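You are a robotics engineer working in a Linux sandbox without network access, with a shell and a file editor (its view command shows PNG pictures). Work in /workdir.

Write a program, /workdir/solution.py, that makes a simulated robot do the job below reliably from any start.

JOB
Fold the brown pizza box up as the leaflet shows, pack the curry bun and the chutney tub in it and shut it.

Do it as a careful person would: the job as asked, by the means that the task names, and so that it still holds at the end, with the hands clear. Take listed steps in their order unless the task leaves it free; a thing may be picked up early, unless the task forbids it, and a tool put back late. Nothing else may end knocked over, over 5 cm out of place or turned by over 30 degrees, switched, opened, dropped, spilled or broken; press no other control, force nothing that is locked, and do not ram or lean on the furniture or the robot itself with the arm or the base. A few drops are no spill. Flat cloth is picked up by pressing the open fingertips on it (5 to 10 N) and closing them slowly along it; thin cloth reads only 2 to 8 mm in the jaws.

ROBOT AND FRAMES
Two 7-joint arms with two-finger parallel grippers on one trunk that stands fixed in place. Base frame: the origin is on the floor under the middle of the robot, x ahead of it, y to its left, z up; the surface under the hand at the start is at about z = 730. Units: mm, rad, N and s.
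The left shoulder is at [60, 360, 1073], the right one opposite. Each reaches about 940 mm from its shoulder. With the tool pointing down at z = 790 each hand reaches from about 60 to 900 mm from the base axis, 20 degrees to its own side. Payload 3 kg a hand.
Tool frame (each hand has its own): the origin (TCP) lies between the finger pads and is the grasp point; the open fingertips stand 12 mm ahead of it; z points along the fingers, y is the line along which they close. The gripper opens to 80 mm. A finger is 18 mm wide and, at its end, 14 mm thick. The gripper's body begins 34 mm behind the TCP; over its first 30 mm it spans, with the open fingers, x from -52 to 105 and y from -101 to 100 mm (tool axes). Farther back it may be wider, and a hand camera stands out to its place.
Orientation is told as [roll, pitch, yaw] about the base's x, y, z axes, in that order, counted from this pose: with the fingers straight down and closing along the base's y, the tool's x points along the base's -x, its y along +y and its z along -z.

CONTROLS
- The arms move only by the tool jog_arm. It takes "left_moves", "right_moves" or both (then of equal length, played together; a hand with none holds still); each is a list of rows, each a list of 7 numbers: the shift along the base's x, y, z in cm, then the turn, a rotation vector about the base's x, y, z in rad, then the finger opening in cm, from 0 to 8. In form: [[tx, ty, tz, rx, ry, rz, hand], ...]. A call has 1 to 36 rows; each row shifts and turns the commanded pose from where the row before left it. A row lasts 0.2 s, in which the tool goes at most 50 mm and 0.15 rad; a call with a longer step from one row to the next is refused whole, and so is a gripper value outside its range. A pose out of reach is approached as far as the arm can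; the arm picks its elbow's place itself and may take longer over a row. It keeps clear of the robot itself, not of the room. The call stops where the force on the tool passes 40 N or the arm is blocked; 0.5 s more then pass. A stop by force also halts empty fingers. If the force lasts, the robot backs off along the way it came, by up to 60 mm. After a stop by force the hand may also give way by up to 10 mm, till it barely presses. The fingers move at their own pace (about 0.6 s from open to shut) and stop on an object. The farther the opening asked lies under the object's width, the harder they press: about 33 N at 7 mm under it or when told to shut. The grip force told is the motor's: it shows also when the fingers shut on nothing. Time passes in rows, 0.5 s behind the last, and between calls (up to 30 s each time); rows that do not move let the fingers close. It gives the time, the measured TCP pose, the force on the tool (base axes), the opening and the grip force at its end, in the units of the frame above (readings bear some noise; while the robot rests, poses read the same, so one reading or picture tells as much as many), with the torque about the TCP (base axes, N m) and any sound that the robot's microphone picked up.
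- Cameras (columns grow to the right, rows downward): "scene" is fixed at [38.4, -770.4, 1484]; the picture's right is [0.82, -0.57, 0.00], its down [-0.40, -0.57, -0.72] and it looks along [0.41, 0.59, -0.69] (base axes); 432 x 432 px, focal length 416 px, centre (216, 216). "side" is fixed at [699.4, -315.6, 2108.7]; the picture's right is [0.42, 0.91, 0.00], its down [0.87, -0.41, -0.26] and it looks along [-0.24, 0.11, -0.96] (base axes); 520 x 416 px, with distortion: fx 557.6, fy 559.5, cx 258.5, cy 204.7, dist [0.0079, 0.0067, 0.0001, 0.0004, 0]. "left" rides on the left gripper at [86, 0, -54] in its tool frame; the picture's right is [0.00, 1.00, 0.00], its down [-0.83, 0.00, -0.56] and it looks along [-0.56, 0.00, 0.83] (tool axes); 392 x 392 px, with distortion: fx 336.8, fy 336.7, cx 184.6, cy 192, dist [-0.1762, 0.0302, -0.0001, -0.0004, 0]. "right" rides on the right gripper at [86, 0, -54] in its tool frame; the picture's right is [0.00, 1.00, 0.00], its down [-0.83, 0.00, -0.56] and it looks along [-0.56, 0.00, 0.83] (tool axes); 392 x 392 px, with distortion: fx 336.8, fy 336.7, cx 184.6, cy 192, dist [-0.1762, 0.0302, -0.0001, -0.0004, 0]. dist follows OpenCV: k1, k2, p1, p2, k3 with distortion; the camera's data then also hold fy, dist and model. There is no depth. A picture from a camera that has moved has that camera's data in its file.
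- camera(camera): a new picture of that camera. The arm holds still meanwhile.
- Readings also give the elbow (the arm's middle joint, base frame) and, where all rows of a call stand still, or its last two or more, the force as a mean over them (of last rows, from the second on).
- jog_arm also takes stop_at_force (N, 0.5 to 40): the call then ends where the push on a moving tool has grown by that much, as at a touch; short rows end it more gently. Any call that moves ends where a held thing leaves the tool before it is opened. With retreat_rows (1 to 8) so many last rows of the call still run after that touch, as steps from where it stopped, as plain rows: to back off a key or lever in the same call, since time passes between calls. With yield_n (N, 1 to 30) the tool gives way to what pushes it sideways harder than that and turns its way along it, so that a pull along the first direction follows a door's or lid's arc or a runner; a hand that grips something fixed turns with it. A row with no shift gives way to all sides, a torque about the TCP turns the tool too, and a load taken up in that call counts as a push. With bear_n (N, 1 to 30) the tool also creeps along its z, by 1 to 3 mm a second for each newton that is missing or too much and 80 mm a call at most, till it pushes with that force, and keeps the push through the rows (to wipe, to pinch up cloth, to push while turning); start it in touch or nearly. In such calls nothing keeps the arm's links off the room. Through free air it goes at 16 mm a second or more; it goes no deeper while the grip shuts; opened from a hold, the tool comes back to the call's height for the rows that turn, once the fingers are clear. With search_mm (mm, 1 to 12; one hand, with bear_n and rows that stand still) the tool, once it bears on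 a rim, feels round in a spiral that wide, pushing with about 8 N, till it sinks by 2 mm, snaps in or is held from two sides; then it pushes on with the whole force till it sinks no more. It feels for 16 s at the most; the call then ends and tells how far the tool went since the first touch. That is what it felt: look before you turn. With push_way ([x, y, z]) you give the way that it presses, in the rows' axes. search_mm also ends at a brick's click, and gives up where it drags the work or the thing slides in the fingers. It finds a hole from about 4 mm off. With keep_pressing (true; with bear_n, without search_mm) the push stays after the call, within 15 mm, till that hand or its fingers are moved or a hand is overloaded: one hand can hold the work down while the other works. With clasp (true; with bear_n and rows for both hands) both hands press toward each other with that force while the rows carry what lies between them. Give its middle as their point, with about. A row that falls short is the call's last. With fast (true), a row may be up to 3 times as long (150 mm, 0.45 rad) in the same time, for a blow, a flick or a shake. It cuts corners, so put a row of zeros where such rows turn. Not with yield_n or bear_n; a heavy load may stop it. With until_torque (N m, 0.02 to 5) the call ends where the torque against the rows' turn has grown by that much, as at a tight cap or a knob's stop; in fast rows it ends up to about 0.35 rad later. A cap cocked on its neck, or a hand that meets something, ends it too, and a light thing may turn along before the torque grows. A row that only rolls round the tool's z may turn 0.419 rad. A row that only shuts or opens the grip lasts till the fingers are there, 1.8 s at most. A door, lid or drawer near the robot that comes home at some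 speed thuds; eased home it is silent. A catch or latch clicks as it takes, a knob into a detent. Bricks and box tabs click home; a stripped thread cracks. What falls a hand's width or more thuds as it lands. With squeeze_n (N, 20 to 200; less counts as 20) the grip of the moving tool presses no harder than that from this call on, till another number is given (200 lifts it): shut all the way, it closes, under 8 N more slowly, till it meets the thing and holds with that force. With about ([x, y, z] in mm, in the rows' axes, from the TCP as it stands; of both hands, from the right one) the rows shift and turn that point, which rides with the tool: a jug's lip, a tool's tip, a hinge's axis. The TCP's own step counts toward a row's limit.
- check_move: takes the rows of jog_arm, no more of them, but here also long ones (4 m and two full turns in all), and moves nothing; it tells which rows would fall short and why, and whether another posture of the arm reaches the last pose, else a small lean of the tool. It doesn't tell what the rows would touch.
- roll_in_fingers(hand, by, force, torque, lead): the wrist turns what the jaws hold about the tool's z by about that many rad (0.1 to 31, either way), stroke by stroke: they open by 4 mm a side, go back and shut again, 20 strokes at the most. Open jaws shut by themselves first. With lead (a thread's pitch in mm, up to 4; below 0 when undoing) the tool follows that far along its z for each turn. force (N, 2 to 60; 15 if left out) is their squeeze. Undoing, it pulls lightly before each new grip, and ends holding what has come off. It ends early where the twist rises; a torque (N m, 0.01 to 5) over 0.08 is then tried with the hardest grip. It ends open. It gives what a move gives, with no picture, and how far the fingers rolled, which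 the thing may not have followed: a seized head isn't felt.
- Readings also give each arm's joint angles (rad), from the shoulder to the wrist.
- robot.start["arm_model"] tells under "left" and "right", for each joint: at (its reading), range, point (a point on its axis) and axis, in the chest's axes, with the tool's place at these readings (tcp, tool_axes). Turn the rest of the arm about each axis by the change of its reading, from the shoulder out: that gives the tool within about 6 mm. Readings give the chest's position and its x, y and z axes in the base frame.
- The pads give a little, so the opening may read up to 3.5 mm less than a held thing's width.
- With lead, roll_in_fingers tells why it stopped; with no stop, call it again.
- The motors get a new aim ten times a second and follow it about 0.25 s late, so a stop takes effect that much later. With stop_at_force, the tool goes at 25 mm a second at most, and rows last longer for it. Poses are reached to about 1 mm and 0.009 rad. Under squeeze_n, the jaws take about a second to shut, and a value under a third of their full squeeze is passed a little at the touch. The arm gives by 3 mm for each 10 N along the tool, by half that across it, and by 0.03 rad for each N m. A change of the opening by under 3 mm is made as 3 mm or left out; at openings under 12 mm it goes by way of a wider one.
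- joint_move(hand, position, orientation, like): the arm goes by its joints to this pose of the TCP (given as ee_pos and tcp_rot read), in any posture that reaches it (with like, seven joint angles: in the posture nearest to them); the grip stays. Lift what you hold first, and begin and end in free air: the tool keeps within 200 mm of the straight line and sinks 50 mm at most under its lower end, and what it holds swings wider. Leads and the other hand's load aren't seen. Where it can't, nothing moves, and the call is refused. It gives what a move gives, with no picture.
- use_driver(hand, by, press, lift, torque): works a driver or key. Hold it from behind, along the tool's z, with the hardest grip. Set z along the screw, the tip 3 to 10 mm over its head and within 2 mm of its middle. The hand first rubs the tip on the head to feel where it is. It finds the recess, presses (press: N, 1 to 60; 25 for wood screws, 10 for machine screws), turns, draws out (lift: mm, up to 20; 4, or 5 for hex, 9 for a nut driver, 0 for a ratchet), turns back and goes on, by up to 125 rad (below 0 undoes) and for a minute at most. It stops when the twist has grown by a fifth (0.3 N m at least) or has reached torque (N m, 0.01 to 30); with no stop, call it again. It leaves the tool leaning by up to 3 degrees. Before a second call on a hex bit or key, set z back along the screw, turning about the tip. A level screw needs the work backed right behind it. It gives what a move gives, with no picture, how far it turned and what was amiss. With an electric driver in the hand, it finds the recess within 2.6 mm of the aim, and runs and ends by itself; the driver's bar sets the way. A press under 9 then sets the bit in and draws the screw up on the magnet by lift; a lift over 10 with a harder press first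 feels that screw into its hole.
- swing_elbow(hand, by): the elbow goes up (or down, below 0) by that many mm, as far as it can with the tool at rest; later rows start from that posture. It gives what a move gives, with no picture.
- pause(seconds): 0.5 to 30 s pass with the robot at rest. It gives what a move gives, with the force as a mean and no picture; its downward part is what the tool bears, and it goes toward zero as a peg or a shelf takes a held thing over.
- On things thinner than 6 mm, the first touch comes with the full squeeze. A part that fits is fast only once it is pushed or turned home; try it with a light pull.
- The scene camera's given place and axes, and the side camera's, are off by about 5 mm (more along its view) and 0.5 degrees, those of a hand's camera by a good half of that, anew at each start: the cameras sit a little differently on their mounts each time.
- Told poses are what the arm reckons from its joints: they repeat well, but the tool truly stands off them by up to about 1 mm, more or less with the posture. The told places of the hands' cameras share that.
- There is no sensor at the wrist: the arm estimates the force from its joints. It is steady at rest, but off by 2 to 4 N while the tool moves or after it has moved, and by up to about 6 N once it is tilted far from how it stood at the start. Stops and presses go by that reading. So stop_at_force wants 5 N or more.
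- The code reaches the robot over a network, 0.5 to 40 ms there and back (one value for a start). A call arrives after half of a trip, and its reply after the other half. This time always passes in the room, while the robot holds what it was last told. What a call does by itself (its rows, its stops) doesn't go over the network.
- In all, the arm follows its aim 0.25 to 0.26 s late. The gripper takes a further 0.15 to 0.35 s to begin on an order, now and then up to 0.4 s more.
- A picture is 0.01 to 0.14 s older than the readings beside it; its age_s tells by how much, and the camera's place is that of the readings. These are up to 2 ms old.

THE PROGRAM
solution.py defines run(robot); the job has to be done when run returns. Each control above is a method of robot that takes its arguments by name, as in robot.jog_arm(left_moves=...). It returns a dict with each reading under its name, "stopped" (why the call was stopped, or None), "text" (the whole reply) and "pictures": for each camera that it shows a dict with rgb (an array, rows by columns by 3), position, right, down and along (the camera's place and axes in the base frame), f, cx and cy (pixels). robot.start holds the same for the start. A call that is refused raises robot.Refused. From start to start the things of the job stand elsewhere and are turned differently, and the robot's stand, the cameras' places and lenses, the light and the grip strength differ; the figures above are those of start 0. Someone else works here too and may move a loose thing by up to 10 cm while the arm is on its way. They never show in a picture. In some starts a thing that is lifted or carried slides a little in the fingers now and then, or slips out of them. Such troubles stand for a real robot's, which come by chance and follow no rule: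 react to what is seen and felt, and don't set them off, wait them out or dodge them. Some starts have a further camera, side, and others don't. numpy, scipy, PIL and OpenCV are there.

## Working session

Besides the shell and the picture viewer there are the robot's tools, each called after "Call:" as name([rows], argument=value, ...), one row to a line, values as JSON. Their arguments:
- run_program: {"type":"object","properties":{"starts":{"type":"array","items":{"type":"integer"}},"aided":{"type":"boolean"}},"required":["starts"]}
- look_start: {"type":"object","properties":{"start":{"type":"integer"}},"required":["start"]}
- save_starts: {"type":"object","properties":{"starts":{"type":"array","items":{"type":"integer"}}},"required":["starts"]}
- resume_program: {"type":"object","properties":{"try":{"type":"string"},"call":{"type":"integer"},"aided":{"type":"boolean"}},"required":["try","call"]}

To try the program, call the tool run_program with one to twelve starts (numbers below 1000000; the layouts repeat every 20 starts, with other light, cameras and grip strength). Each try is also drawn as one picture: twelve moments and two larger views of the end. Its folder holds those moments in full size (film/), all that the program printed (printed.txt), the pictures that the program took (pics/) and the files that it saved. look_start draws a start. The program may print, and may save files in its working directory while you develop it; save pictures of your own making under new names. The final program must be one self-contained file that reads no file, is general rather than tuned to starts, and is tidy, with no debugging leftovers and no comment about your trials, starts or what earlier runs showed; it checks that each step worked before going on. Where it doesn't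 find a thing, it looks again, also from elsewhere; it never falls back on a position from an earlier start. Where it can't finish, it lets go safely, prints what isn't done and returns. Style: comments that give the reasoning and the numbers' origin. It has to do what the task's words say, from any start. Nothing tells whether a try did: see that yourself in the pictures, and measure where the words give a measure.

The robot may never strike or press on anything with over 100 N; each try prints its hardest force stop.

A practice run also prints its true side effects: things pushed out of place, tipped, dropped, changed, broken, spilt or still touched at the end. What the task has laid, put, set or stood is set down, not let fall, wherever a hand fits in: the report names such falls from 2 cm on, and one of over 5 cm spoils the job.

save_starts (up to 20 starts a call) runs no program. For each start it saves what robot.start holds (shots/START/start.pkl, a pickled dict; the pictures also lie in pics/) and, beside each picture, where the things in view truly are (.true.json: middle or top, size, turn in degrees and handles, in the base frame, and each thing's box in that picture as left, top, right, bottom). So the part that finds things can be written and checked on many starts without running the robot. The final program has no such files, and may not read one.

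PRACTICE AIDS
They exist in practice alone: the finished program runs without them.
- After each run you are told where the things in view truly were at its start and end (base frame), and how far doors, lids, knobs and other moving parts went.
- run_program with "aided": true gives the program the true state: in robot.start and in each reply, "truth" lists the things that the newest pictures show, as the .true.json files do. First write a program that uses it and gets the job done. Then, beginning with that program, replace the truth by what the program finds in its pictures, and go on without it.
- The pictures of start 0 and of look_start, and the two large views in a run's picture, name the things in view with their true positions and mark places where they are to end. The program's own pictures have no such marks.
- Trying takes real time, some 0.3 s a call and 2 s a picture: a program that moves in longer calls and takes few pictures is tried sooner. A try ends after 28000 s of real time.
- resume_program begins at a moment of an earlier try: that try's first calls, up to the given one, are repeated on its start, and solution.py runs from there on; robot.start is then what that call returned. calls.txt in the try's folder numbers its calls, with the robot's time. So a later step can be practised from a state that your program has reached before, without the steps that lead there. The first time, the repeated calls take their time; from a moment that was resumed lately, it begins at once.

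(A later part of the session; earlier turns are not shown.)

```bash
cd /workdir; sed -n 1,330p src/e_job.py
```

```text
class Edge:
    """The free edge of a panel, and the hand that works on it. Where its jaws close across the edge, or are turned by
    some degrees to it, the pad of the open hand's outer finger does the work, else the side of both fingers. A slanted
    edge is pushed square to itself: by slant mm along v for each mm inward. whole is the same edge swinging about a
    crease farther in."""

    def __init__(self, panel, hand, crease, outward, depth, slant=0.0, turn=0, whole=None):
        self.panel, self.hand, self.depth, self.slant, self.turn = panel, hand, depth, slant, turn
        self.whole = whole or self
        self.crease, self.outward = vec(*crease, 0), vec(*outward, 0)
        self.facing = unit(self.outward + (0, slant, 0))
        self.grip = OPEN if outward[0] or turn else NARROW

    def finger(self, out, up, into=0.0, lean=0.0):
        """The hand with that finger's lower corner so far out from the crease and up from the table."""
        corner = self.crease + out * self.outward + vec(0, -self.slant * into, up + 0.5)
        if self.grip == NARROW:
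            tool, aside = leaning(self.hand, lean), 0
        else:       # tipped by 2.5 degrees, the other finger clears the card
            tool = turn_z(self.turn) @ ACROSS[self.hand]
            outer = np.sign(tool[:, 1] @ self.outward)
            tool, aside = tool @ turn_x(2.5 * outer), outer * OPEN / 2
        return corner - tool @ vec(-FINGER_WIDE / 2 * abs(self.outward[1]), aside, 0), tool

    def against(self, angle, into, under):
        """The finger against the panel at that angle, under mm below its edge and pressed into it. The narrow hand
        leans more and more, which keeps its body away from the other one."""
        c, s = cos_sin(angle)
        into *= self.facing @ self.outward
        if angle > 90:
            out, up = (self.depth - under) * c, (self.depth - under) * s
        else:
            out, up = (self.depth - into) * c, (self.depth - 0.3 * into) * s - under
        return self.finger(out + CARD / 2 * s, up + CARD / 2 * (1 - c), into, max(angle - 50, 0) / 4)


def on_lid(back_wall, lid, along, u=0.0, inside=0.0):
    """A place on the lid's outer face, along mm from its crease, with back wall and lid at these angles."""
    turn, shift = Box({'back wall': back_wall, 'lid': lid}).frames()['lid']
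    return turn @ vec(u, LID_V - along, inside) + shift - vec(0, 0, TABLE_Z)


def check(condition, trouble):
    if not condition:
        raise Failed(trouble)


# --------------------------------------------------------------------------------------- the job

class Job:
    TRIES = 4
    HOME = {LEFT: (470, 60, 200), RIGHT: (480, -370, 200)}      # free air with room for a joint move
    REST_V = {LEFT: 170, RIGHT: -300}       # a hand waits over its own end of the blank
    BEST_SPOT = vec(440, -75)       # both arms are at ease over the blank here
    VIEW_HEIGHT = 170               # from here a camera takes in the blank's whole width

    def __init__(self, robot):
        self.robot = robot
        self.hands = Hands(robot)
        self.cameras = {LEFT: Camera(), RIGHT: Camera()}
        self.box = Box()
        self.room = None        # what stands about on the table, and where its edge is
        self.last_seen = {}     # of bun and tub
        self.held = None        # by which hand, and how, the box is pressed down

    def steps(self):
        return [('find the blank', self.survey),
                ('draw the blank clear of the board', self.draw_clear),
                ('fold the near side up', lambda: self.fold_side(NEAR)),
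                ('move the blank to free room', lambda: self.move_box((170, FRONT_EDGE_V + 37))),
                ('fold the far side up', lambda: self.fold_side(FAR)),
                ('give the right arm room', lambda: self.move_box((152, FRONT_EDGE_V + 37))),
                ('fold the back ears in', lambda: self.fold_ears(BACK, 150)),
                ('fold the front ears in', lambda: self.fold_ears(FRONT, 125)),
                ('fold the front wall up', self.fold_front_wall),
                ('lock the inner wall', self.lock_inner_wall),
                ('set the back ears', lambda: self.fold_ears(BACK, 165, dwell=8)),
                ('bring the lid within reach', lambda: self.move_box((152, BASE_V + 45), Hands.REACH - 20)),
                ('fold the near wing', lambda: self.fold_wing(NEAR)),
                ('fold the far wing', lambda: self.fold_wing(FAR)),
                ('fold the flap', self.fold_flap),
                ('raise back wall and lid', self.raise_lid),
                ('pack the curry bun', lambda: self.pack(BUN)),
                ('pack the chutney tub', lambda: self.pack(TUB)),
                ('shut the box', self.shut)]

    def work(self):
        steps = self.steps()
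        for done, (name, step) in enumerate(steps):
            if not self.attempt(name, step):
                print('Not done:', '; '.join(name for name, _ in steps[done:]))
                return
        print('The box is folded, packed and shut.')

    def attempt(self, name, step):
        for tried in range(self.TRIES):
            try:
                if tried:
                    self.find_again()
                step()
                return True
            except (Failed, self.robot.Refused) as trouble:
                print(f'Could not {name}: {trouble}')
                self.let_go()
        return False

    def let_go(self):
        """Opens jaws that hold something, lifts both hands off the work and takes them apart."""
        hands, self.held = self.hands, None

        def open_up(hand):
            if hands.force(hand)[2] > 6:        # fingers that open under a press jar the arm
                hands.shift(hand, 0, 0, hands.force(hand)[2] / 2.5, step=3)
            if 1.5 < hands.opening(hand) < OPEN - 3:
                hands.jaws(hand, OPEN)

        def lift(height, apart):
            stops = {}
            for hand, sign in ((LEFT, 1), (RIGHT, -1)):
                u, v, w = hands.tip(hand)
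                stops[hand] = hands.reachable(hand, (u, v + sign * np.clip(200 - sign * v, 0, apart), max(w, height)))
            hands.fly_together(stops, grip=None, step=20)

        for move in (lambda: open_up(LEFT), lambda: open_up(RIGHT), lambda: lift(60, 0), lambda: lift(120, 100)):
            for _ in range(2):
                try:
                    move()
                    break
                except (Failed, self.robot.Refused) as trouble:
                    print(f'A hand could not draw back: {trouble}')

    # ---- looking

    def picture(self, hand):
        data = self.robot.camera(camera=hand)['pictures'][hand]
        return Picture(self.cameras[hand], data, [
            (*self.hands.pose(each), hand_blocks(self.hands.opening(each), each == hand)) for each in (LEFT, RIGHT)])

    def believe(self, box):
        self.box = box
        self.hands.set_frame(*box.place)

    def fit(self, box, pictures, changed=None):
        """changed gives panels with the range of angles they may stand at; other folded ones may have crept.
        The place is fitted first, or a small shift of the box is taken for a large turn of a panel."""
        changed = changed or {}
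        choices = [[{name: angle} for angle in range(low, high + 1, 4)] for name, (low, high) in changed.items()]
        loose = {'x': 6, 'y': 6, 'yaw': 2}
        box, _ = fit_box(sweep(box, pictures, choices), pictures, loose, reaches=(16, 8))
        loose.update({name: 10 if name in changed else 3 for name in PANELS if name in changed or box[name]})
        box, share = fit_box(sweep(box, pictures, choices), pictures, loose, reaches=(8, 4, 3))
        check(share > 0.35, 'the box is not seen where it was')
        self.believe(box)

    def look(self, hands, changed=None):
        self.fit(self.box, [self.picture(hand) for hand in hands], changed)

    def view(self, hand, v, height=VIEW_HEIGHT, u=0):
        return self.hands.reachable(hand, (u, v, height), easy=True), ACROSS[hand]

    def look_from(self, hand, v, changed=None, u=0, height=VIEW_HEIGHT):
        """Looks with one hand from there and with the other, unless it holds the box, from where it waits."""
        views = {hand: self.view(hand, v, height, u)}
        if not self.held:
            other_v = max(self.REST_V[LEFT], v + 190) if hand == RIGHT else min(self.REST_V[RIGHT], v - 190)
            views[OTHER[hand]] = self.view(OTHER[hand], other_v)
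        self.hands.fly_together(views)
        if not self.held:
            self.hands.limit_swing()
        self.look(views, changed)

    def go_home(self):
        hands = self.hands
        hands.set_frame(0, 0, 0)
        try:
            above = {hand: hands.reachable(hand, (*hands.tip(hand)[:2], 200)) for hand in self.HOME}
            for part in (0, 0.5, 1):
                hands.fly_together({hand: tip + part * (self.HOME[hand] - tip) for hand, tip in above.items()})
                hands.limit_swing()
        except Failed:      # an arm at the end of a joint's range gets out of it by the joint move, if it is high enough
            if min(hands.tip(hand)[2] for hand in self.HOME) < 100:
                raise
        for hand, place in self.HOME.items():
            hands.take_posture(hand, place, ACROSS[hand])
        hands.limit_swing()
        hands.set_frame(*self.box.place)

    def survey(self):
        """Finds the blank, the things and free room from high up, and learns the cameras' true places from
        the blank's outline seen from several sides."""
        hands, pictures = self.hands, []
        hands.set_frame(0, 0, 0)
        tool = turn_y(24) @ DOWN        # the cameras then look nearly straight down
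        for left_y, right_y in ((300, -90), (60, -370)):
            hands.fly_together({LEFT: ((430, left_y, 320), tool), RIGHT: ((430, right_y, 320), tool)})
            pictures += [self.picture(LEFT), self.picture(RIGHT)]
        box, share = fit_box(TopView(pictures).find_box(Box()), pictures, {'x': 20, 'y': 20, 'yaw': 5})
        check(share > 0.2, 'no blank is in view')
        for thing in (BUN, TUB):
            self.last_seen[thing] = next((place for place in map(thing.find, pictures) if place is not None), None)

        self.believe(box)
        self.go_home()
        views = []
        for left_v, right_v, height in ((120, -150, self.VIEW_HEIGHT), (150, -240, 100)):
            hands.fly_together({LEFT: self.view(LEFT, left_v, height), RIGHT: self.view(RIGHT, right_v, height)})
            views += [self.picture(LEFT), self.picture(RIGHT)]
        box, share = fit_box(box, pictures + views, {'x': 20, 'y': 20, 'yaw': 5}, list(self.cameras.values()))
        check(share > 0.45, 'the blank is not seen alike from all sides')
        self.believe(box)
        top = TopView(pictures)
        self.room = top.clutter(box), top.table_edge()

    def free_spot(self, beyond, reach):
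        """The place for the box, squared up to the robot, that leaves the hands room all round it, up to the (u, v) beyond,
        and has the far wing within that reach of the left shoulder. It goes little to the right, where the pictures end."""
        clutter, table_edge = self.room
        best = vec(self.BEST_SPOT[0], max(self.BEST_SPOT[1], self.box['y']))

        def cost(spot):
            low, high = spot + (-150, -375), spot + beyond
            intrusion = np.minimum(clutter - low, high - clutter).min(axis=1)
            too_far = np.linalg.norm(spot + (85, SHOULDER_V - 8) - Hands.SHOULDER[LEFT]) - reach
            return 20 * intrusion.max(initial=0) + 30 * max(too_far, 0) + np.linalg.norm(spot - best)

        return min((vec(x, y) for x in np.arange(max(table_edge + 105, 380), 540, 5)
                    for y in self.box['y'] + np.arange(-80, 160, 5)), key=cost)

    def find_again(self):
        """After a mishap: looks from both ends for the box as it was last folded."""
        if self.room is None:
            return
        self.go_home()
        self.hands.fly_together({LEFT: self.view(LEFT, 150, 240), RIGHT: self.view(RIGHT, -230, 240)})
        pictures, box = [self.picture(LEFT), self.picture(RIGHT)], self.box
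        walls = [LOCKED, *UNLOCKED] if box['inner wall'] else [{}]
        for reach in (120, 40, 15):
            choices = [[{name: box[name] + scale * by} for by in np.linspace(-reach, reach, 17)]
                       for name, scale in (('x', 1), ('y', 1), ('yaw', 0.3))]
            box = sweep(box, pictures, choices + [self.lid_choice(), walls])
        self.fit(box, pictures)

    def lid_choice(self):
        """How back wall and lid may stand: once the flap is folded, anyhow."""
        if not self.box['flap']:
            return [{}]
        return [{'back wall': wall, 'lid': lid} for wall in range(0, 91, 6) for lid in range(0, wall + 7, 6)]

    # ---- holding and moving the box

    def descend(self, hand, tip, tool, grip=OPEN):
        """Brings the hand down from over the walls to the place."""
        self.hands.fly(hand, *[self.hands.reachable(hand, (*tip[:2], w)) for w in (75, 48) if w > tip[2]], tip,
                       tool=tool, grip=grip, step=30)

    def rise(self, hand, easy=False):
        """Takes the hand up over the walls."""
        u, v, w = self.hands.aimed_tip(hand)
        self.hands.fly(hand, *[self.hands.reachable(hand, (u, v, max(w, height)), easy) for height in (48, 75)],
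                       step=25)

    def release(self):
        if self.held:
            hand, self.held = self.held[0], None
            self.hands.shift(hand, 0, 0, 14, step=7)
            self.rise(hand, easy=True)

    def hold(self, hand, v, force=28, u=None, grip=OPEN):
        """Presses the card onto the table with the open fingers. Their friction stands up to nearly that force
        where the push points at them, and to about half of it where it passes 110 mm aside."""
        hands = self.hands
        if self.held != (hand, v, u):
            self.release()
            if hands.extra_swing() < -50:
                self.go_home()
            self.look_from(hand, v, height=90)
            above = self.view(hand, v, 45)[0]       # off the middle where the arm is cramped
            place = np.clip(above[0], 0, 45) if u is None else u, v
            hands.fly(hand, above, (*place, 12), grip=grip, step=30)
            hands.go(hand, (*place, 4.5), (*place, 1), step=2.5)
            self.held = hand, v, u
        check(hands.press(hand, force) > force / 2, 'the holding hand meets nothing')

    @staticmethod
    def way_to_side(sign, v, tool):
        """Tipped, the hand keeps its wrist off the leaflet or its shoulder, and its outer finger passes higher."""
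        tipped = turn_y(-10 * sign) @ tool
        return ((sign * 70, v, 52), tipped), ((sign * 90, v, 24), tipped), ((sign * 90, v, 14), tool)

    def pinch_side(self, hand, sign, v, tool):
        """Takes a side between the jaws, which sets it upright."""
        hands = self.hands
        hands.fly(hand, *self.way_to_side(sign, v, tool), grip=OPEN, step=20)
        hands.go(hand, (sign * 90, v, 9), (sign * BASE_U, v, 9), step=3)
        hands.jaws(hand, 0, rows=5, squeeze_n=35)
        check(1 < hands.opening(hand) < 8, 'the side is not between the jaws')

    def unpinch(self, hand, sign, v, tool):
        self.hands.jaws(hand, OPEN)
        self.hands.fly(hand, *self.way_to_side(sign, v, tool)[1::-1], step=20)

    def draw_clear(self):
        """An ear that rises hard by the board would take the board's edge along. The pads grip the card better than
        the table does, so the flat blank follows a light press."""
        clutter = (self.room[0] - self.box.place[:2]) @ turn_z(self.box['yaw'])[:2, :2]
        if (np.abs(clutter - (-105, 110)) < 50).all(axis=1).any():
            self.hold(RIGHT, -53, force=12)
            self.hands.shift(RIGHT, *self.hands.axes.T @ (0, -25, 0), step=5)
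            self.believe(self.box.but({'y': self.box['y'] - 25}))
            self.release()

    def move_box(self, beyond, reach=np.inf):
        """Slides the box to the free spot by its near side."""
        hands, goal = self.hands, vec(*self.free_spot(beyond, reach), 0)
        for _ in range(self.TRIES):
            if (np.abs(self.box.place - goal) < (12, 12, 3)).all():
                return
            self.release()
            hands.limit_swing()
            hands.fly(RIGHT, self.view(RIGHT, self.REST_V[RIGHT]))
            self.pinch_side(LEFT, NEAR, 0, ACROSS[LEFT])
            start = self.box.place
            self.believe(self.box.but(zip(Box.PLACE, goal)))
            hands.fly(RIGHT, self.view(RIGHT, self.REST_V[RIGHT]))
            hands.set_frame(0, 0, 0)
            drawn_back = start[0], min(start[1], goal[1]), start[2]     # or a corner swings into the board
            hands.go(LEFT, *[(turn_z(yaw) @ vec(-BASE_U, 0, 9) + (x, y, 0), turn_z(yaw) @ ACROSS[LEFT])
                             for x, y, yaw in np.linspace(drawn_back, goal, 13)], step=15)
```

```bash
cd /workdir; sed -n '331,$p' src/e_job.py
```

```text
            hands.set_frame(*goal)
            self.unpinch(LEFT, NEAR, 0, ACROSS[LEFT])
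            self.look_from(LEFT, 110)
        raise Failed('the box does not follow the hand')

    # ---- folding

    def drag_up(self, edge):
        """The fingertip stands on the table beside a flat panel, is pressed against its cut edge and takes it up by
        friction. That takes about 14 N on the edge; the held box stands up to 21."""
        hands, hand, depth = self.hands, edge.hand, edge.depth
        self.descend(hand, *edge.finger(depth + 7, 8), edge.grip)
        hands.go(hand, *[edge.finger(depth + 6, up) for up in (2.5, *np.arange(1.6, -2.1, -0.9))], step=3)
        level = np.clip(hands.tip(hand)[2] - edge.finger(0, 0)[0][2], -1, 1)        # of the table, as the arm reckons
        bite = [edge.against(0, into, -level - up) for into, up in ((-6, 0.8), (3.5, 0.8), (3.5, -2.5), (6, -2.5))]
        hands.go(hand, *bite, step=2.5)
        into = 6
        for _ in range(2):      # the arms give 1 mm for 2 to 4 N
            into += np.clip((21 - hands.force(hand) @ edge.facing) / 2.8, -3, 4)
            hands.go(hand, edge.against(0, into, 2.5 - level), step=2.5)
        hands.go(hand, *[(edge if angle <= 20 else edge.whole).against(angle, into + angle / 20, 2.5 - level)
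                         for angle in range(6, 49, 7)], step=8)
        hands.go(hand, edge.finger(depth + 10, 35), step=20)
        self.rise(hand)

    def pry(self, edge, hold, view_v):
        """Gets a flat panel to stay off the table. A crease keeps about 0.56 of what it is bent past 10 degrees."""
        for _ in range(6):
            hold()
            if self.box[edge.panel] > 6:
                return
            self.drag_up(edge)
            self.look_from(edge.hand, view_v, {edge.panel: (0, 28)})
        raise Failed('its edge does not come off the table')

    def bend(self, edge, top, under, dwell=0, press=()):
        """Slides the finger under a pried panel and carries it over to the angle top. The longer the crease is
        kept there, the less it springs back."""
        hands, hand, depth, rest = self.hands, edge.hand, edge.depth, self.box[edge.panel]
        out = depth * cos_sin(rest)[0]
        self.descend(hand, *edge.finger(out + 8, 8), edge.grip)
        way = [edge.against(angle, 5, under) for angle in (*range(20, top, 10), top) if angle > rest]
        hands.go(hand, edge.finger(out + 5, 2), edge.finger(out - 3, 2), *way, *press, step=6)
        if dwell:
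            hands.wait(dwell)
        hands.go(hand, *[edge.against(angle, 5, under) for angle in range(top - 10, 60, -15)],
                 edge.finger(0.8 * depth + 5, 0.75 * depth), edge.finger(0.8 * depth + 5, depth + 30), step=20)

    def fold_side(self, sign):
        edge = Edge(('side', sign), LEFT, (sign * BASE_U, 53), (sign, 0), SIDE_DEEP)
        self.pry(edge, lambda: self.hold(RIGHT, -53), 130)
        self.bend(edge, 128, 10, dwell=20)
        self.look_from(LEFT, 130, {edge.panel: (0, 90)}, u=80 * sign)       # from the middle, 50 degrees look like none
        check(self.box[edge.panel] > 50, 'it does not stay up')

    def fold_ears(self, end, top, dwell=0):
        """The outer finger of the half open hand sweeps each ear round its crease, 36 mm out from it."""
        hands, hand, grip = self.hands, LEFT if end == FRONT else RIGHT, 50
        if end == FRONT:
            self.hold(RIGHT, -64, force=24)
        else:
            self.hold(LEFT, 64 if self.box['front wall'] else 112, force=18)
        height = 25
        hands.fly(hand, hands.reachable(hand, (0, end * 170, 75)), (0, end * 170, height), tool=ACROSS[hand], grip=grip)
        for sign in (FAR, NEAR):
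            slope = 1 / math.tan(math.radians(self.box['side', sign] + 5))

            def roll(angle):
                """Takes the wrist away from the leaflet, or from the shoulder; less so over the other ear."""
                return turn_y(-sign * np.interp(angle, (0, 60), (15, 7)))

            def against(angle, gap=0.0):
                c, s = cos_sin(angle)
                clear = FINGER_THICK / 2 * abs(c) + FINGER_WIDE / 2 * abs(s) + CARD / 2 + gap
                u, v = BASE_U + 30 * slope - 36 * s + clear * c, SIDE_V + 36 * c + clear * s
                finger = vec(sign * u, end * v, height + 22 * slope * s)
                return (finger - roll(angle)[:, 0] * sign * (grip + FINGER_THICK) / 2,
                        roll(angle) @ leaning(hand, min(angle / 8, 14)))

            def beyond(angle, gap):
                u, _, w = against(angle, gap)[0]
                return (u, end * 170, w), roll(angle) @ ACROSS[hand]

            first = max(self.box['ear', sign, end] - 25, 0)
            hands.go(hand, beyond(first, 14), against(first, 14), step=20)
            hands.go(hand, *map(against, np.linspace(first, top, 11)), step=15)
            if dwell:
                hands.wait(dwell)
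            hands.go(hand, *map(against, range(top - 15, 44, -15)), against(45, 10), beyond(45, 10), step=20)
        hands.go(hand, hands.reachable(hand, (0, end * 170, 75)))
        ears = [('ear', sign, end) for sign in (FAR, NEAR)]
        self.believe(self.box.but(dict.fromkeys(ears, 0.63 * (top - 30) + 1.5 * dwell)))
        self.look_from(hand, 130 * end, dict.fromkeys(ears, (0, 110)))
        check(min(self.box[ear] for ear in ears) > 35, 'an ear still stands out')

    def fold_front_wall(self):
        """Lifted by its edge, between the tabs, the strip first gives at the wall top. From there it is taken up as a
        whole, or the inner wall's crease would go soft and later take all the bend. A wall that stays low is pushed
        flat by the ears."""
        depth = FRONT_EDGE_V - BASE_V
        whole = Edge('front wall', LEFT, (12, BASE_V), (0, 1), depth, turn=20)
        edge = Edge('wall top', LEFT, (12, TOP_V), (0, 1), FRONT_EDGE_V - TOP_V, turn=20, whole=whole)
        self.pry(edge, lambda: self.hold(RIGHT, -64), 170)
        self.bend(Edge('front wall', LEFT, (0, BASE_V), (0, 1), depth), 110, 15, dwell=10)
        self.believe(self.box.but({'wall top': 14}))
        self.look_from(LEFT, 170, {'front wall': (0, 90)})
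        check(self.box['front wall'] > 35, 'it does not stay up')

    def lock_inner_wall(self):
        """The inner wall goes over the ears and down, till its tabs are in their slots."""
        if self.box['front wall'] < 30 and not self.box['inner wall']:
            self.fold_front_wall()
        self.release()
        if self.box['front wall'] < 75:
            self.tuck_inner_wall()
            self.seat_tabs()
        elif self.hands.clicks < 2:
            self.straddle_walls()
            self.seat_tabs()
        walls = dict.fromkeys(('front wall', ('side', FAR), ('side', NEAR)), (45, 95))
        self.look_from(RIGHT, -130, walls)
        check(min(self.box[name] for name in walls) > 80, 'the walls spring open')

    def straddle_walls(self):
        self.hands.fly(LEFT, (0, 80, max(self.hands.tip(LEFT)[2], 65)), (0, 80, 60), tool=DOWN, grip=40)
        self.hands.go(LEFT, (0, 80, 7.5), step=5)

    def tuck_inner_wall(self):
        """The rear finger pushes the inner wall over and down. Meanwhile the right hand sets one side after the other
        upright, so that its ear gets between the two walls."""
        hands, grasp = self.hands, (-65, leaning(RIGHT, 15))
        hands.clicks = 0
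        self.pinch_side(RIGHT, FAR, *grasp)
        hands.shift(RIGHT, 0, 0, -7, step=2)
        hands.fly(LEFT, (0, 205, 110), (0, 205, 47), tool=DOWN, grip=30)
        roof = ((169, 50), (149, 62), (129, 72), (114, 76), (103, 71), (95, 64), (90, 57), (87, 52))
        if self.box['inner wall']:      # bent over before, it stands lower
            roof = ((160, 30), (140, 38), (128, 44), (118, 52), (99, 53), (87, 52))
        hands.go(LEFT, *[(0, v, w) for v, w in roof], step=6)
        hands.shift(RIGHT, 0, 0, 7, step=3)
        self.unpinch(RIGHT, FAR, *grasp)
        self.pinch_side(RIGHT, NEAR, *grasp)
        self.believe(self.box.but(LOCKED))
        hands.go(LEFT, (0, 83, 45), (0, 81, 38), (0, 80, 30), (0, 80, 7.5), step=3)
        self.unpinch(RIGHT, NEAR, *grasp)
        hands.fly(RIGHT, self.view(RIGHT, -150, 90))

    def seat_tabs(self):
        """With the jaws round the two walls: squeezes them together, which brings the tabs over their slots,
        and draws the inner one down till they catch. A push on the wall's top clicks them home if that did not."""
        hands = self.hands
        for _ in range(self.TRIES + 1):
            hands.go(LEFT, *[(0, 85, 7.5)] * 8, grip=0, squeeze_n=200, step=2)
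            check(hands.opening(LEFT) < 13, 'the two walls do not come together')      # three layers are 9 mm
            hands.jaws(LEFT, 0, squeeze_n=20)       # the layers then slide on each other from about 24 N on
            hands.press(LEFT, 30, lambda: hands.clicks >= 2 or hands.tip(LEFT)[2] < CARD + 2)
            hands.go(LEFT, hands.tip(LEFT), step=3)
            hands.jaws(LEFT, 20, rows=5)
            if self.holds():        # a wall that springs back pushes the jaws open
                continue
            hands.go(LEFT, (0, 85, 65), step=20)
            for u in (0, -45, 45):
                if hands.clicks < 2:
                    hands.fly(LEFT, (u, 88, 56), grip=0)
                    hands.go(LEFT, (u, 88, WALL_TOP - 1), step=2)
                    firm = hands.press(LEFT, 22) > 15 and abs(hands.tip(LEFT)[2] - WALL_TOP) < 3
                    hands.go(LEFT, (u, 88, 65), step=10)
                    check(firm, 'the wall has sprung open')
            if hands.clicks >= 2:
                return
            self.straddle_walls()
        raise Failed('the tabs do not click home')

    def fold_wing(self, sign):
        """A wing has to stand square by itself to pass inside the side: it is pressed nearly flat for a while. Being
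        short, it takes a harder push than a side; at its slanted shoulder that push points at the holding hand."""
        edge = Edge(('wing', sign), LEFT, (sign * WING_U, SHOULDER_V), (sign, 0), SHOULDER_DEEP, SHOULDER_SLANT)
        self.pry(edge, lambda: self.hold(RIGHT, -272, u=-9 * sign, grip=72), -100)      # clear of both wings' sweep
        edge = Edge(edge.panel, LEFT, (sign * WING_U, -174), (sign, 0), WING_DEEP)
        self.bend(edge, 160, 7, dwell=20, press=[edge.finger(-26, up) for up in (9, 7, 5)])
        self.look_from(LEFT, -100, {edge.panel: (0, 110)}, u=75 * sign)
        check(self.box[edge.panel] > 82, 'it springs back too far')

    def fold_flap(self):
        """The flap has to stay about 15 degrees short of square: its spring is what holds the lid shut."""
        self.hands.swing = Hands.HALF_SWING
        self.pry(Edge('flap', RIGHT, (35, FLAP_V), (0, -1), FLAP_DEEP, turn=-20), lambda: self.hold(LEFT, -185), -380)
        self.bend(Edge('flap', RIGHT, (0, FLAP_V), (0, -1), FLAP_DEEP), 145, 8)
        self.release()
        self.look_from(RIGHT, -380, {'flap': (0, 110)}, u=75)
        check(self.box['flap'] > 50, 'it springs back too far')

    def raise_lid(self):
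        """The lid is lifted by its far wing till it stays off the table, then pushed upright from behind."""
        hands = self.hands
        hands.swing = Hands.LEAST_SWING
        self.hold(LEFT, 55, force=16)
        if self.box['back wall'] < 12:
            def by_wing(angle):
                return on_lid(angle, 0, 127, WING_U, 13.5), leaning(RIGHT, 15 - 0.8 * angle)

            tip, tool = by_wing(0)
            hands.fly(RIGHT, tip + (0, -13, 50), tool=tool, grip=30)
            hands.go(RIGHT, tip, step=15)
            hands.jaws(RIGHT, 0, rows=5, squeeze_n=20)
            check(1 < hands.opening(RIGHT) < 8, 'the wing is not between the jaws')
            hands.go(RIGHT, *map(by_wing, (*range(5, 71, 6), *range(64, 21, -7))), step=25)
            hands.jaws(RIGHT, 30)
            hands.shift(RIGHT, *hands.aimed_tool(RIGHT)[:, 2] * -50)
            self.look_from(RIGHT, -300, {'back wall': (0, 45)})
            check(self.box['back wall'] > 12, 'the lid falls back onto the table')

        tool = leaning(RIGHT, 30)

        def behind(angle):
            return on_lid(min(angle, 90), max(angle - 90, 0), 160) - turn_x(30) @ vec(0, FINGER_WIDE / 2, 0)

        first = self.box['back wall'] - 4
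        hands.fly(RIGHT, behind(first) + (0, -50, 90), behind(first) + (0, -45, 0), tool=tool, grip=NARROW)
        hands.go(RIGHT, *map(behind, np.linspace(first, 103, 13)), step=20)
        hands.wait(30)
        hands.go(RIGHT, *map(behind, np.linspace(95, 35, 8)), behind(35) + (0, -40, 0), behind(35) + (0, -40, 60), step=25)
        self.release()
        self.look_from(RIGHT, -320, {'back wall': (0, 80)}, height=200)
        check(self.box['back wall'] > 30, 'the back wall does not stay up')

    # ---- packing

    def search(self, thing):
        """Looks where the thing was last seen, then round there, then all over the left hand's part of the table."""
        hands, last = self.hands, self.last_seen[thing]
        views = [(x, y, 260) for y in (120, 320, -100) for x in (400, 600)]
        if last is not None:
            views = [(*last[:2], 150), (*last[:2], 260)] + views
        hands.set_frame(0, 0, 0)
        for x, y, height in views:
            # Its camera stands 86 mm aside and looks 34 degrees inward: this brings the place between the fingers.
            hands.fly(LEFT, hands.reachable(LEFT, (x, y - 20 + 0.25 * height, height)), tool=ACROSS[LEFT], grip=OPEN)
            place = thing.find(self.picture(LEFT))
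            if place is not None:
                return place
        raise Failed('it is nowhere to be seen')

    def hover(self, thing, place):
        """Comes close over the thing, jaws across it, till a last look finds it still there. Gives its frame."""
        hands = self.hands
        for _ in range(4):
            yaw = (place[3] + 135) % 180 - 135 if thing is BUN else 0      # least turn to how it goes into the box
            hands.set_frame(*place[:2], yaw)
            hands.fly(LEFT, (20, 0, 85), tool=DOWN, grip=72)
            seen = thing.find(self.picture(LEFT))
            if seen is not None and np.linalg.norm(seen[:2] - place[:2]) < 15:
                frame = *seen[:2], yaw + ((seen[3] - yaw + 90) % 180 - 90 if thing is BUN else 0)
                hands.set_frame(*frame)
                self.last_seen[thing] = seen
                return frame
            place = self.search(thing) if seen is None else seen
        raise Failed('it does not lie still')

    def in_tray(self, thing, place):
        """Whether the thing stands on the base, clear of where wings and flap come down."""
        u, v, _ = turn_z(-self.box['yaw']) @ (place[:3] - vec(self.box['x'], self.box['y'], 0))
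        extent = np.linalg.norm(turn_z(place[3] - self.box['yaw']) * thing.half_axes, axis=1)
        return abs(u) + extent[0] < 76 and -84 < v - extent[1] and v + extent[1] < 72 and place[2] < 12

    def take(self, thing):
        """Takes the thing that lies under the hand, and gives the height of its foot."""
        hands = self.hands
        hands.fly(LEFT, (0, 0, 50), tool=DOWN)
        foot = hands.touch_down(LEFT)       # on the board, the table or the card
        check(foot < BOARD + 6, 'a finger meets it from above')
        hands.go(LEFT, (0, 0, foot + 4.5), step=3)
        hands.jaws(LEFT, 56, squeeze_n=20)
        for width in (thing.grip, thing.grip - 3.2):
            hands.jaws(LEFT, width)
            for _ in range(4):      # jaws that take a soft thing for a rigid one press on for a moment, then come back
                hands.wait(1)
                if hands.opening(LEFT) > width - 1:
                    break
            if self.holds(least=0.9):
                return foot
        raise Failed('the jaws close on nothing')

    def holds(self, least=0.6):
        """Empty jaws read under 0.3 N. The reading is noisy, so a low one is taken again."""
        for _ in range(3):
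            if self.hands.grip_force(LEFT) > least:
                return True
            self.hands.wait(0.5)
        return False

    def carry(self, tip, **options):
        """So light a grip may be told as lost when it is not."""
        for _ in range(self.TRIES):
            try:
                self.hands.fly(LEFT, tip, **options)
                break
            except Failed as trouble:
                if LOST not in str(trouble) or not self.holds():
                    raise
        else:
            raise Failed('the hand does not get there with it')
        check(self.holds(), 'it has slipped out of the jaws')

    def bring(self, frame, spot, tool, over_foot):
        """Lifts what the hand holds well over the walls and sets its foot down on the spot."""
        height = WALL_TOP + 20 + over_foot
        self.carry((*self.hands.tip(LEFT)[:2], height), step=10)
        self.hands.set_frame(*frame)
        self.carry((*spot[:2], height), tool=tool, step=20)
        self.carry(vec(*spot) + (0, 0, over_foot + 5), step=10)
        self.carry(vec(*spot) + (0, 0, over_foot), step=2)

    def pack(self, thing):
        """The bun goes lengthwise into the near half, the tub beside it: both stay clear of wings and flap."""
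        hands = self.hands
        u, tool = (-24, ACROSS[LEFT]) if thing is BUN else (40, DOWN)
        place = self.search(thing)
        if self.in_tray(thing, place):
            return
        source = self.hover(thing, place)
        foot = self.take(thing)
        over_foot = hands.tip(LEFT)[2] - foot
        try:
            self.bring(self.box.place, (u, -5, CARD), tool, over_foot)
        except Failed:
            if self.holds():
                self.bring(source, (0, 0, foot), DOWN, over_foot)
            raise
        hands.jaws(LEFT, 62, rows=4)
        hands.go(LEFT, (u, -5, 90), step=20)
        hands.fly(LEFT, self.view(LEFT, 30, 150), grip=OPEN)
        picture = self.picture(LEFT)
        self.fit(self.box, [picture, self.picture(RIGHT)])
        place = self.last_seen[thing] = thing.find(picture)
        check(place is not None and self.in_tray(thing, place), 'it does not lie inside the tray')

    # ---- shutting

    def shut(self):
        """The front finger of the open right hand brings the lid over, while the left fingertips keep the tray from
        sliding. It stays over the lid till that is seen to stay down: a lid that springs open again is hard to shut."""
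        hands = self.hands
        back_wall, first = self.box['back wall'], self.box['back wall'] + self.box['lid'] - 7

        def pushing(angle):
            """angle counts back wall and lid together. The finger backs toward the crease to make room."""
            wall = min(back_wall + angle - first - 7, 90)
            along, lean = np.interp(angle, (110, 145, 160), (160, 87, 76)), np.interp(angle, (130, 160), (30, 20))
            corner = OPEN / 2 + FINGER_THICK * (180 - angle > lean)
            return on_lid(wall, angle - wall, along) - turn_x(lean) @ vec(0, corner, 0), turn_x(lean) @ DOWN

        hands.fly(LEFT, ((0, 170, 130), DOWN), ((0, 170, 130), ACROSS[RIGHT]),
                  ((0, 125, 70), turn_x(-60) @ ACROSS[RIGHT]), grip=NARROW)
        hands.go(LEFT, (0, 96, 45), step=8)
        tip, tool = pushing(first)
        hands.fly(RIGHT, tip + (0, -50, 70), tip + (0, -25, 0), tool=tool, grip=OPEN)
        hands.go(RIGHT, *map(pushing, np.linspace(first, 150, 20)), step=15, stop_at_force=20)
        hands.fly(RIGHT, pushing(160), step=3, stop_at_force=12)        # a wing that lands on a side stops it
        hands.go(LEFT, (0, 122, 45), step=10)
        for _ in range(self.TRIES):
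            try:
                self.tuck_flap(pushing)
            except Failed as trouble:
                print(f'The lid does not go down: {trouble}')
            hands.fly(RIGHT, pushing(160), step=5)
            hands.fly(LEFT, (0, 135, hands.tip(LEFT)[2]), (0, 150, 130), step=20)
            self.believe(self.box.but({'back wall': 89, 'lid': 91, 'flap': 88}))
            self.look((LEFT, RIGHT), {'lid': (64, 96)})
            if self.box['back wall'] + self.box['lid'] > 172:
                hands.fly(RIGHT, (0, -110, 150), step=20)
                return
        raise Failed('the lid does not stay down')

    def tuck_flap(self, pushing):
        """With the lid 14 degrees short of level, the flap's edge swings 5 mm or more over the front wall. The left
        fingertips, whose upper corner stands 8 mm higher than their middle, follow its arc till it is behind the wall,
        and keep it there while the lid comes down. A flap that lands on the wall stops the right hand."""
        hands = self.hands
        hands.fly(LEFT, (0, 122, 68), step=20)
        hands.fly(RIGHT, pushing(166), step=3, stop_at_force=12)
        hands.go(LEFT, (0, 110, 67), (0, 97, 60), (0, 82.5, 59.5), step=3)
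        hands.fly_together({LEFT: (0, 82.5, 56.5), RIGHT: pushing(172)}, grip=None, step=1, stop_at_force=15)
        hands.go(LEFT, (0, 125, 59), step=5)
        hands.go(RIGHT, pushing(180), step=1, stop_at_force=20)


def run(robot):
    Job(robot).work()
```

```bash
cd /workdir; ls runs/096_start61; ./lg 096_start61 . 260 | sed -n '/== pack the curry/,/== shut/p'; cat runs/096_start61/printed.txt | tail -20
```

```text
calls.txt
film
film.png
fits.pkl
log.txt
pics
printed.txt
shots.pkl
solution.py
state_bring_the_lid_within_reach.pkl
state_draw_the_blank_clear_of_the_board.pkl
state_find_the_blank.pkl
state_fold_the_back_ears_in.pkl
state_fold_the_far_side_up.pkl
state_fold_the_far_wing.pkl
state_fold_the_flap.pkl
state_fold_the_front_ears_in.pkl
state_fold_the_front_wall_up.pkl
state_fold_the_near_side_up.pkl
state_fold_the_near_wing.pkl
state_give_the_right_arm_room.pkl
state_lock_the_inner_wall.pkl
state_move_the_blank_to_free_room.pkl
state_pack_the_chutney_tub.pkl
state_pack_the_curry_bun.pkl
state_raise_back_wall_and_lid.pkl
state_set_the_back_ears.pkl
state_shut_the_box.pkl
== pack the curry bun t=663 elbows [array([ 151.,  373., 1386.]), array([  66., -424., 1393.])]
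[348] search L(589.3 315.9 149.6) F(-1 0 0)
[350] hover L(19.9 -0.3 86.4) F(2 -1 1)
[352] take L(-0.2 -0.4 49.4) F(2 1 1)
[353] touch_down L(0.2 0.7 12.0) F(0 -1 2) STOP stopped in row 18 (left hand): the force on the tool changed by as much as was asked; the commanded pose now l
[354] take L(-0.5 -0.4 16.2) F(2 -1 -1)
[355] take L(-0.5 -0.4 16.1) F(2 -1 -2)
[356] take L(-0.6 -0.2 16.0) F(2 -0 -1) g40.7/9.6N STOP stopped in row 2 (left hand): the held thing left the tool; the commanded pose is now the measured one
[357] wait
[358] wait
[359] wait
[360] wait
[361] take L(-0.6 -0.2 16.0) F(2 -1 -1) g38.2/11.3N STOP stopped in row 3 (left hand): the held thing left the tool; the commanded pose is now the measured one
[362] wait
[363] carry L(-0.6 0.0 70.6) F(1 -1 -2) g44.3/1.5N bun<594 299 812 -68/0>
[364] carry L(-23.4 -5.1 70.9) F(2 0 -1) g44.3/1.3N bun<426 -43 812 -178/0>
[365] carry L(-24.4 -5.6 11.2) F(0 1 0) bun<425 -43 752 -178/0>
[366] carry L(-24.1 -5.3 8.1) F(1 -2 1) g44.3/1.1N bun<425 -43 749 -178/0>
[367] pack L(-24.1 -5.2 8.1) F(1 -1 1)
[368] pack L(-23.9 -3.9 89.3) F(1 1 -0)
[369] pack L(0.7 31.0 149.3) F(0 -1 -2)
    fit 0.71 0.7s err(-0.1 2.3 0.7) Rbe 110/98 fl 60/71
== pack the chutney tub t=698 elbows [array([ 259.,  350., 1332.]), array([  66., -424., 1393.])]
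[372] search L(493.7 273.6 150.6) F(0 0 -0)
[374] hover L(19.8 -0.1 85.5) F(1 -0 0)
[376] take L(-1.3 0.0 49.8) F(1 0 -1)
[377] touch_down L(-0.8 0.2 12.0) F(-0 0 2) STOP stopped in row 18 (left hand): the force on the tool changed by as much as was asked; the commanded pose now l
[378] take L(0.2 -0.5 16.2) F(2 0 -1)
[379] take L(0.2 -0.4 16.2) F(2 -0 -1)
[380] take L(0.2 -0.4 16.2) F(2 0 -1) g42.8/17.8N
[381] wait
[382] carry L(-0.1 -0.4 70.2) F(2 -1 -0) g42.8/17.8N tub<492 258 810 -68/0>
[383] carry L(39.9 -4.7 70.5) F(1 0 -2) g42.8/18.0N tub<487 -41 811 -67/0>
[384] carry L(40.7 -5.1 12.6) F(3 0 -0) g42.8/17.8N tub<488 -41 753 -67/0>
[385] carry L(39.8 -4.7 7.2) F(1 -1 0) g42.8/18.1N tub<487 -41 748 -67/0>
[386] pack L(39.8 -4.7 7.2) F(1 -1 0)
[387] pack L(40.2 -5.4 90.2) F(2 -0 -1)
[388] pack L(-1.5 29.5 149.5) F(-1 -1 1)
    fit 0.79 0.7s err(-0.4 1.5 0.6) Rbe 110/98 fl 62/71
== shut the box t=730 elbows [array([ 273.,  366., 1320.]), array([  66., -424., 1393.])]
Could not raise back wall and lid: stopped in row 1 (left hand): the force on the tool passed its limit at 40 N (the readings are from after the stop); the commanded pose is now the measured one
The box is folded, packed and shut.
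```

```bash
cd /workdir; ./lg 096_start61 . 260 | sed -n '/== fold the flap/,/== pack the curry/p'
```

```text
== fold the flap t=522 elbows [array([ 306.,  266., 1267.]), array([ 232., -576., 1247.])]
[278] release R(-8.3 -268.9 7.3) F(-1 1 -0)
[279] rise R(-8.0 -269.2 75.3) F(2 1 0)
[280] look_from L(2.4 -185.0 89.9) F(1 2 0) R(-0.4 -374.3 169.6) F(2 2 1)
[281] limit_swing R(-0.5 -374.5 169.9) F(1 1 1)
    fit 0.89 0.4s err(0.6 0.3 0.4) Lbe 104/96 Rbe 114/98
[284] hold L(-2.3 -185.2 13.3) F(0 -1 0)
[285] hold L(0.6 -185.1 2.9) F(1 2 5)
[286] press L(0.9 -185.4 2.7) F(-2 7 19) box<446 -36 731 1/0>
[287] press L(0.9 -185.5 2.7) F(-3 9 23)
[288] press L(1.2 -186.0 2.5) F(-3 9 27)
[289] descend L(1.4 -186.3 2.5) F(-3 8 28) R(-6.0 -343.7 10.6) F(1 1 1)
[290] drag_up L(1.4 -186.4 2.5) F(-3 8 27) R(-5.8 -343.3 2.5) F(-0 -1 5)
[291] drag_up L(1.5 -186.5 2.5) F(-3 8 27) R(-5.1 -337.9 2.5) F(-2 -15 8)
[292] drag_up L(1.6 -186.1 2.5) F(-3 9 27) R(-4.8 -337.5 2.3) F(-1 -18 8)
[293] drag_up L(1.6 -186.0 2.5) F(-3 10 27) R(-4.6 -337.2 2.3) F(-0 -20 8)
[294] drag_up L(1.9 -185.8 2.3) F(-2 9 27) R(-5.7 -318.6 23.3) F(-0 -0 2) fl=15
[295] drag_up L(1.9 -185.9 2.3) F(-2 8 27) R(-6.3 -347.4 37.2) F(1 0 2)
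[296] rise L(1.9 -186.0 2.3) F(-1 7 25) R(-6.2 -348.0 74.8) F(-0 0 0)
[297] look_from L(2.0 -186.2 2.3) F(-2 9 27) R(0.5 -379.3 170.4) F(0 -0 -0)
    fit 0.94 0.3s err(2.2 -1.6 0.2) Lbe 104/96 Rbe 114/98 fl 15/15
[299] descend L(0.1 -183.3 2.3) F(-3 8 27) R(0.4 -357.9 8.4) F(-0 0 0)
[300] bend L(0.1 -183.3 2.3) F(-2 7 26) R(-0.5 -294.9 16.0) F(-1 -2 3) fl=141
[301] bend L(0.2 -183.4 2.3) F(-1 5 25) R(-0.7 -348.4 65.0) F(0 1 -1) fl=71
[302] release L(-2.3 -181.4 3.5) F(2 -0 0)
[303] rise L(-1.6 -181.8 74.9) F(1 -1 -1)
[304] look_from L(-0.6 169.7 169.5) F(1 -1 1) R(74.8 -380.2 170.0) F(1 2 0)
    fit 0.79 1.3s err(1.9 0.6 0.3) Lbe 103/96 Rbe 113/98 Lw 87/94 fl 51/71
== raise back wall and lid t=562 elbows [array([ 156.,  373., 1385.]), array([ 144., -480., 1365.])]
[307] look_from L(0.6 56.0 90.0) F(2 -1 0) R(0.6 -299.5 169.6) F(1 -0 0)
[308] limit_swing R(0.3 -299.1 169.6) F(1 0 0)
    fit 0.76 0.6s err(1.5 1.2 0.4) Lbe 103/96 Rbe 112/98 fl 51/71
[311] hold L(-0.3 55.1 11.8) F(1 0 0)
[312] hold L(-0.2 55.3 2.8) F(0 0 4)
[313] press L(-0.2 55.3 2.7) F(-2 2 14)
[314] press L(-0.2 55.3 2.7) F(-2 3 16)
[315] raise_lid L(0.0 55.1 2.7) F(-2 2 16) R(81.2 -274.5 63.8) F(-1 1 1)
[316] raise_lid L(0.0 55.0 2.7) F(-3 3 18) R(82.3 -262.1 13.2) F(-1 0 1)
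[317] raise_lid L(0.4 54.9 2.9) F(-1 1 16) R(82.3 -261.3 13.4) F(-0 1 1) g2.9/18.6N Lw=90
[318] raise_lid L(0.6 53.7 3.0) F(-1 -0 17) R(82.4 -244.1 77.8) F(3 4 2) g2.9/18.6N lid=5 box<446 -38 731 1/0>
[319] raise_lid R(82.7 -244.7 76.7) F(1 1 1) lid=-1 STOP stopped in row 1 (left hand): the force on the tool passed its limit at 40 N (the readings are from after the 
!! raise back wall and lid Failed('stopped in row 1 (left hand): the force on the tool passed its limit at 40 N (the readings are from after the stop); the commanded pose is now the measured one')
[320] open_up R(82.1 -245.4 76.9) F(1 1 1)
[321] lift L(0.8 52.3 59.8) F(0 2 -0) R(81.3 -246.3 76.9) F(1 2 0)
[322] lift L(0.8 152.9 119.9) F(1 -1 -1) R(81.2 -246.2 120.1) F(1 1 2) bw=17
[323] go_home L(443.8 118.3 199.9) F(2 1 -0) R(533.4 -279.0 200.0) F(2 1 0)
[324] go_home L(456.8 88.9 200.1) F(1 -0 0) R(507.0 -324.5 200.7) F(1 1 -0)
[325] go_home L(469.8 60.4 199.3) F(-0 1 0) R(479.4 -369.7 199.7) F(1 2 -0)
[326] take_posture L(470.5 59.5 200.4) F(1 1 0)
[327] take_posture R(479.9 -369.4 199.9) F(0 1 1)
[328] take_posture R(479.8 -369.5 199.8) F(1 0 1)
[329] limit_swing R(480.0 -369.7 199.7) F(0 0 0)
[330] find_again L(-0.5 151.0 239.3) F(1 1 1) R(0.1 -229.4 240.8) F(-0 2 2)
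    fit 0.88 0.7s err(1.6 1.4 0.5) Lbe 103/96 Rbe 112/98 fl 51/71
[333] look_from L(-0.1 55.3 90.4) F(2 -1 -0) R(-0.5 -300.6 169.3) F(1 0 0)
    fit 0.89 0.6s err(1.2 1.7 0.5) Rbe 111/98 fl 43/71
[336] hold L(-0.0 54.2 12.4) F(1 -1 -0)
[337] hold L(0.3 55.3 3.0) F(-0 1 8)
[338] press L(0.4 55.2 2.9) F(-2 4 14)
[339] raise_lid L(0.7 54.8 2.8) F(-1 3 14) R(0.2 -342.5 38.5) F(-1 2 0)
[340] raise_lid L(0.9 54.6 2.8) F(1 2 13) R(0.5 -65.8 195.7) F(-1 0 0) bw=91 lid=12
[341] wait L(1.0 54.3 2.8) F(1 1 12)
[342] raise_lid L(1.0 54.2 2.8) F(2 2 12) R(0.4 -308.3 171.5) F(-1 1 1) bw=42 lid=0
[343] release L(0.0 54.9 11.4) F(2 -1 -2)
[344] rise L(0.2 55.7 73.8) F(3 1 1)
[345] look_from L(-0.9 170.1 170.5) F(-1 -1 1) R(-0.3 -321.3 199.6) F(-0 2 0)
    fit 0.78 1.1s err(1.5 1.0 0.6) Rbe 111/98 bw 43/42 Lw 84/90 Rw 90/97 fl 51/71
== pack the curry bun t=663 elbows [array([ 151.,  373., 1386.]), array([  66., -424., 1393.])]
```

```bash
cd /workdir; sed -n '354,366p' runs/096_start61/calls.txt | cut -c1-700; cat dev/wrap.py
```

```text
354 675.6 s jog_arm
355 677.1 s jog_arm
356 678.4 s jog_arm
357 679.9 s pause
358 680.9 s pause
359 681.9 s pause
360 682.9 s pause
361 683.9 s jog_arm
362 685.4 s pause
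363 687.1 s jog_arm
364 691.6 s jog_arm
365 693.4 s jog_arm
366 694.5 s jog_arm


# ---- development harness (never part of the final program)
import pickle as _pickle, base64 as _b64, traceback as _tb, time as _time
np.set_printoptions(precision=1, suppress=True, linewidth=200)
_LOG = open('log.txt', 'w', buffering=1)
def log(*a): print(*a, file=_LOG)
_SHORT = {'left side':'Ls','right side':'Rs','left front ear':'Lfe','right front ear':'Rfe','left back ear':'Lbe','right back ear':'Rbe','front wall':'fw','wall top':'wt','inner wall':'iw','back wall':'bw','lid':'lid','left lid wing':'Lw','right lid wing':'Rw','lid flap':'fl'}
class Spy:
    """Passes calls on, and logs each with the truth if there is any."""
    def __init__(s, robot, n=0):
        s._r = robot; s.start = robot.start; s.Refused = robot.Refused; s.n = n; s.seen = {}; s.hands = None; s.shots = []; s.truth = {}; s.t0 = _time.time(); s.low = -540
    def __getattr__(s, name):
        def call(**kw):
            import sys
            s.n += 1
            f = sys._getframe(1); who = []
            while f:
                n = f.f_code.co_name
                if not n.startswith(('_', '<')) and n not in ('go', 'fly', 'shift', 'jaws', 'fly_together', 'run', 'call'): who.append(n)
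                f = f.f_back
            try: r = getattr(s._r, name)(**kw)
            except Exception as e:
                log(f'[{s.n}] {name} REFUSED {e}'); raise
            s.note(name, kw, r, who[0] if who else '')
            return r
        return call
    def note(s, name, kw, r, who):
        out = f'[{s.n}] {who}'
        H = s.hands
        if name == 'camera':
            s.shots.append({'n': s.n, 'cam': kw['camera'], 'pic': r['pictures'][kw['camera']], 'truth': r.get('truth'), 'reading': {k: v for k, v in H.reading.items() if k not in ('pictures', 'truth', 'text', 'arm_model')}})
            out += ' cam ' + kw['camera']
        elif H is not None and 'left_ee_pos' in r:
            old = H.reading; H.reading = r
            for h in (LEFT, RIGHT):
                if h + '_moves' in kw or kw.get('hand') == h or np.linalg.norm(H.force(h)) > 9:
                    out += ' %s(%.1f %.1f %.1f) F(%.0f %.0f %.0f)' % (h[0].upper(), *H.tip(h), *H.force(h))
                    if r[h + '_grip_force'] > 0.8 and r[h + '_opening'] > 1: out += ' g%.1f/%.1fN' % (r[h + '_opening'], r[h + '_grip_force'])
            H.reading = old
        if 'right_elbow' in r and r['right_elbow'][1] < s.low - 15: s.low = r['right_elbow'][1]; out += ' ELBOW %.0f' % s.low
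        if r.get('truth'): s.truth.update({t['name']: t for t in r['truth']})
        for k, v in _SHORT.items():
            t = s.truth.get('brown pizza box ' + k)
            if t and abs(t['now'] - s.seen.get(v, 0)) > 2.2: s.seen[v] = t['now']; out += f" {v}={t['now']:.0f}"
        for k, v in (('brown pizza box', 'box'), ('curry bun', 'bun'), ('chutney tub', 'tub'), ('serving board', 'board'), ('pizza box leaflet', 'leaf')):
            t = s.truth.get(k)
            if t:
                now = np.array(t['centre'] + [(t['yaw'] + (360 if v == 'box' else 180)) % 360 - 180, t['tilt']])
                if v not in s.seen or np.abs(now - s.seen[v]).max() > 1.5: s.seen[v] = now; out += ' %s<%.0f %.0f %.0f %.0f/%.0f>' % (v, *now)
        if r.get('stopped'): out += ' STOP ' + r['stopped'][:110]
        for k in r:
            if 'out of reach' in k: out += ' SHORT ' + r[k][:110]
        for l in r.get('text', '').split('\n'):
            if l and not l.startswith(('left', 'right', 'chest', 'time', 'stop')) and name != 'camera': out += ' | ' + l[:80]
        log(out)
    def dump(s):
        for d in s.shots: d['pic'] = dict(d['pic']); d['pic']['rgb'] = cv2.imencode('.png', np.asarray(d['pic']['rgb']))[1].tobytes()
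        _pickle.dump(s.shots, open('shots.pkl', 'wb'))
        log('real time %.0f s' % (_time.time() - s.t0))
```

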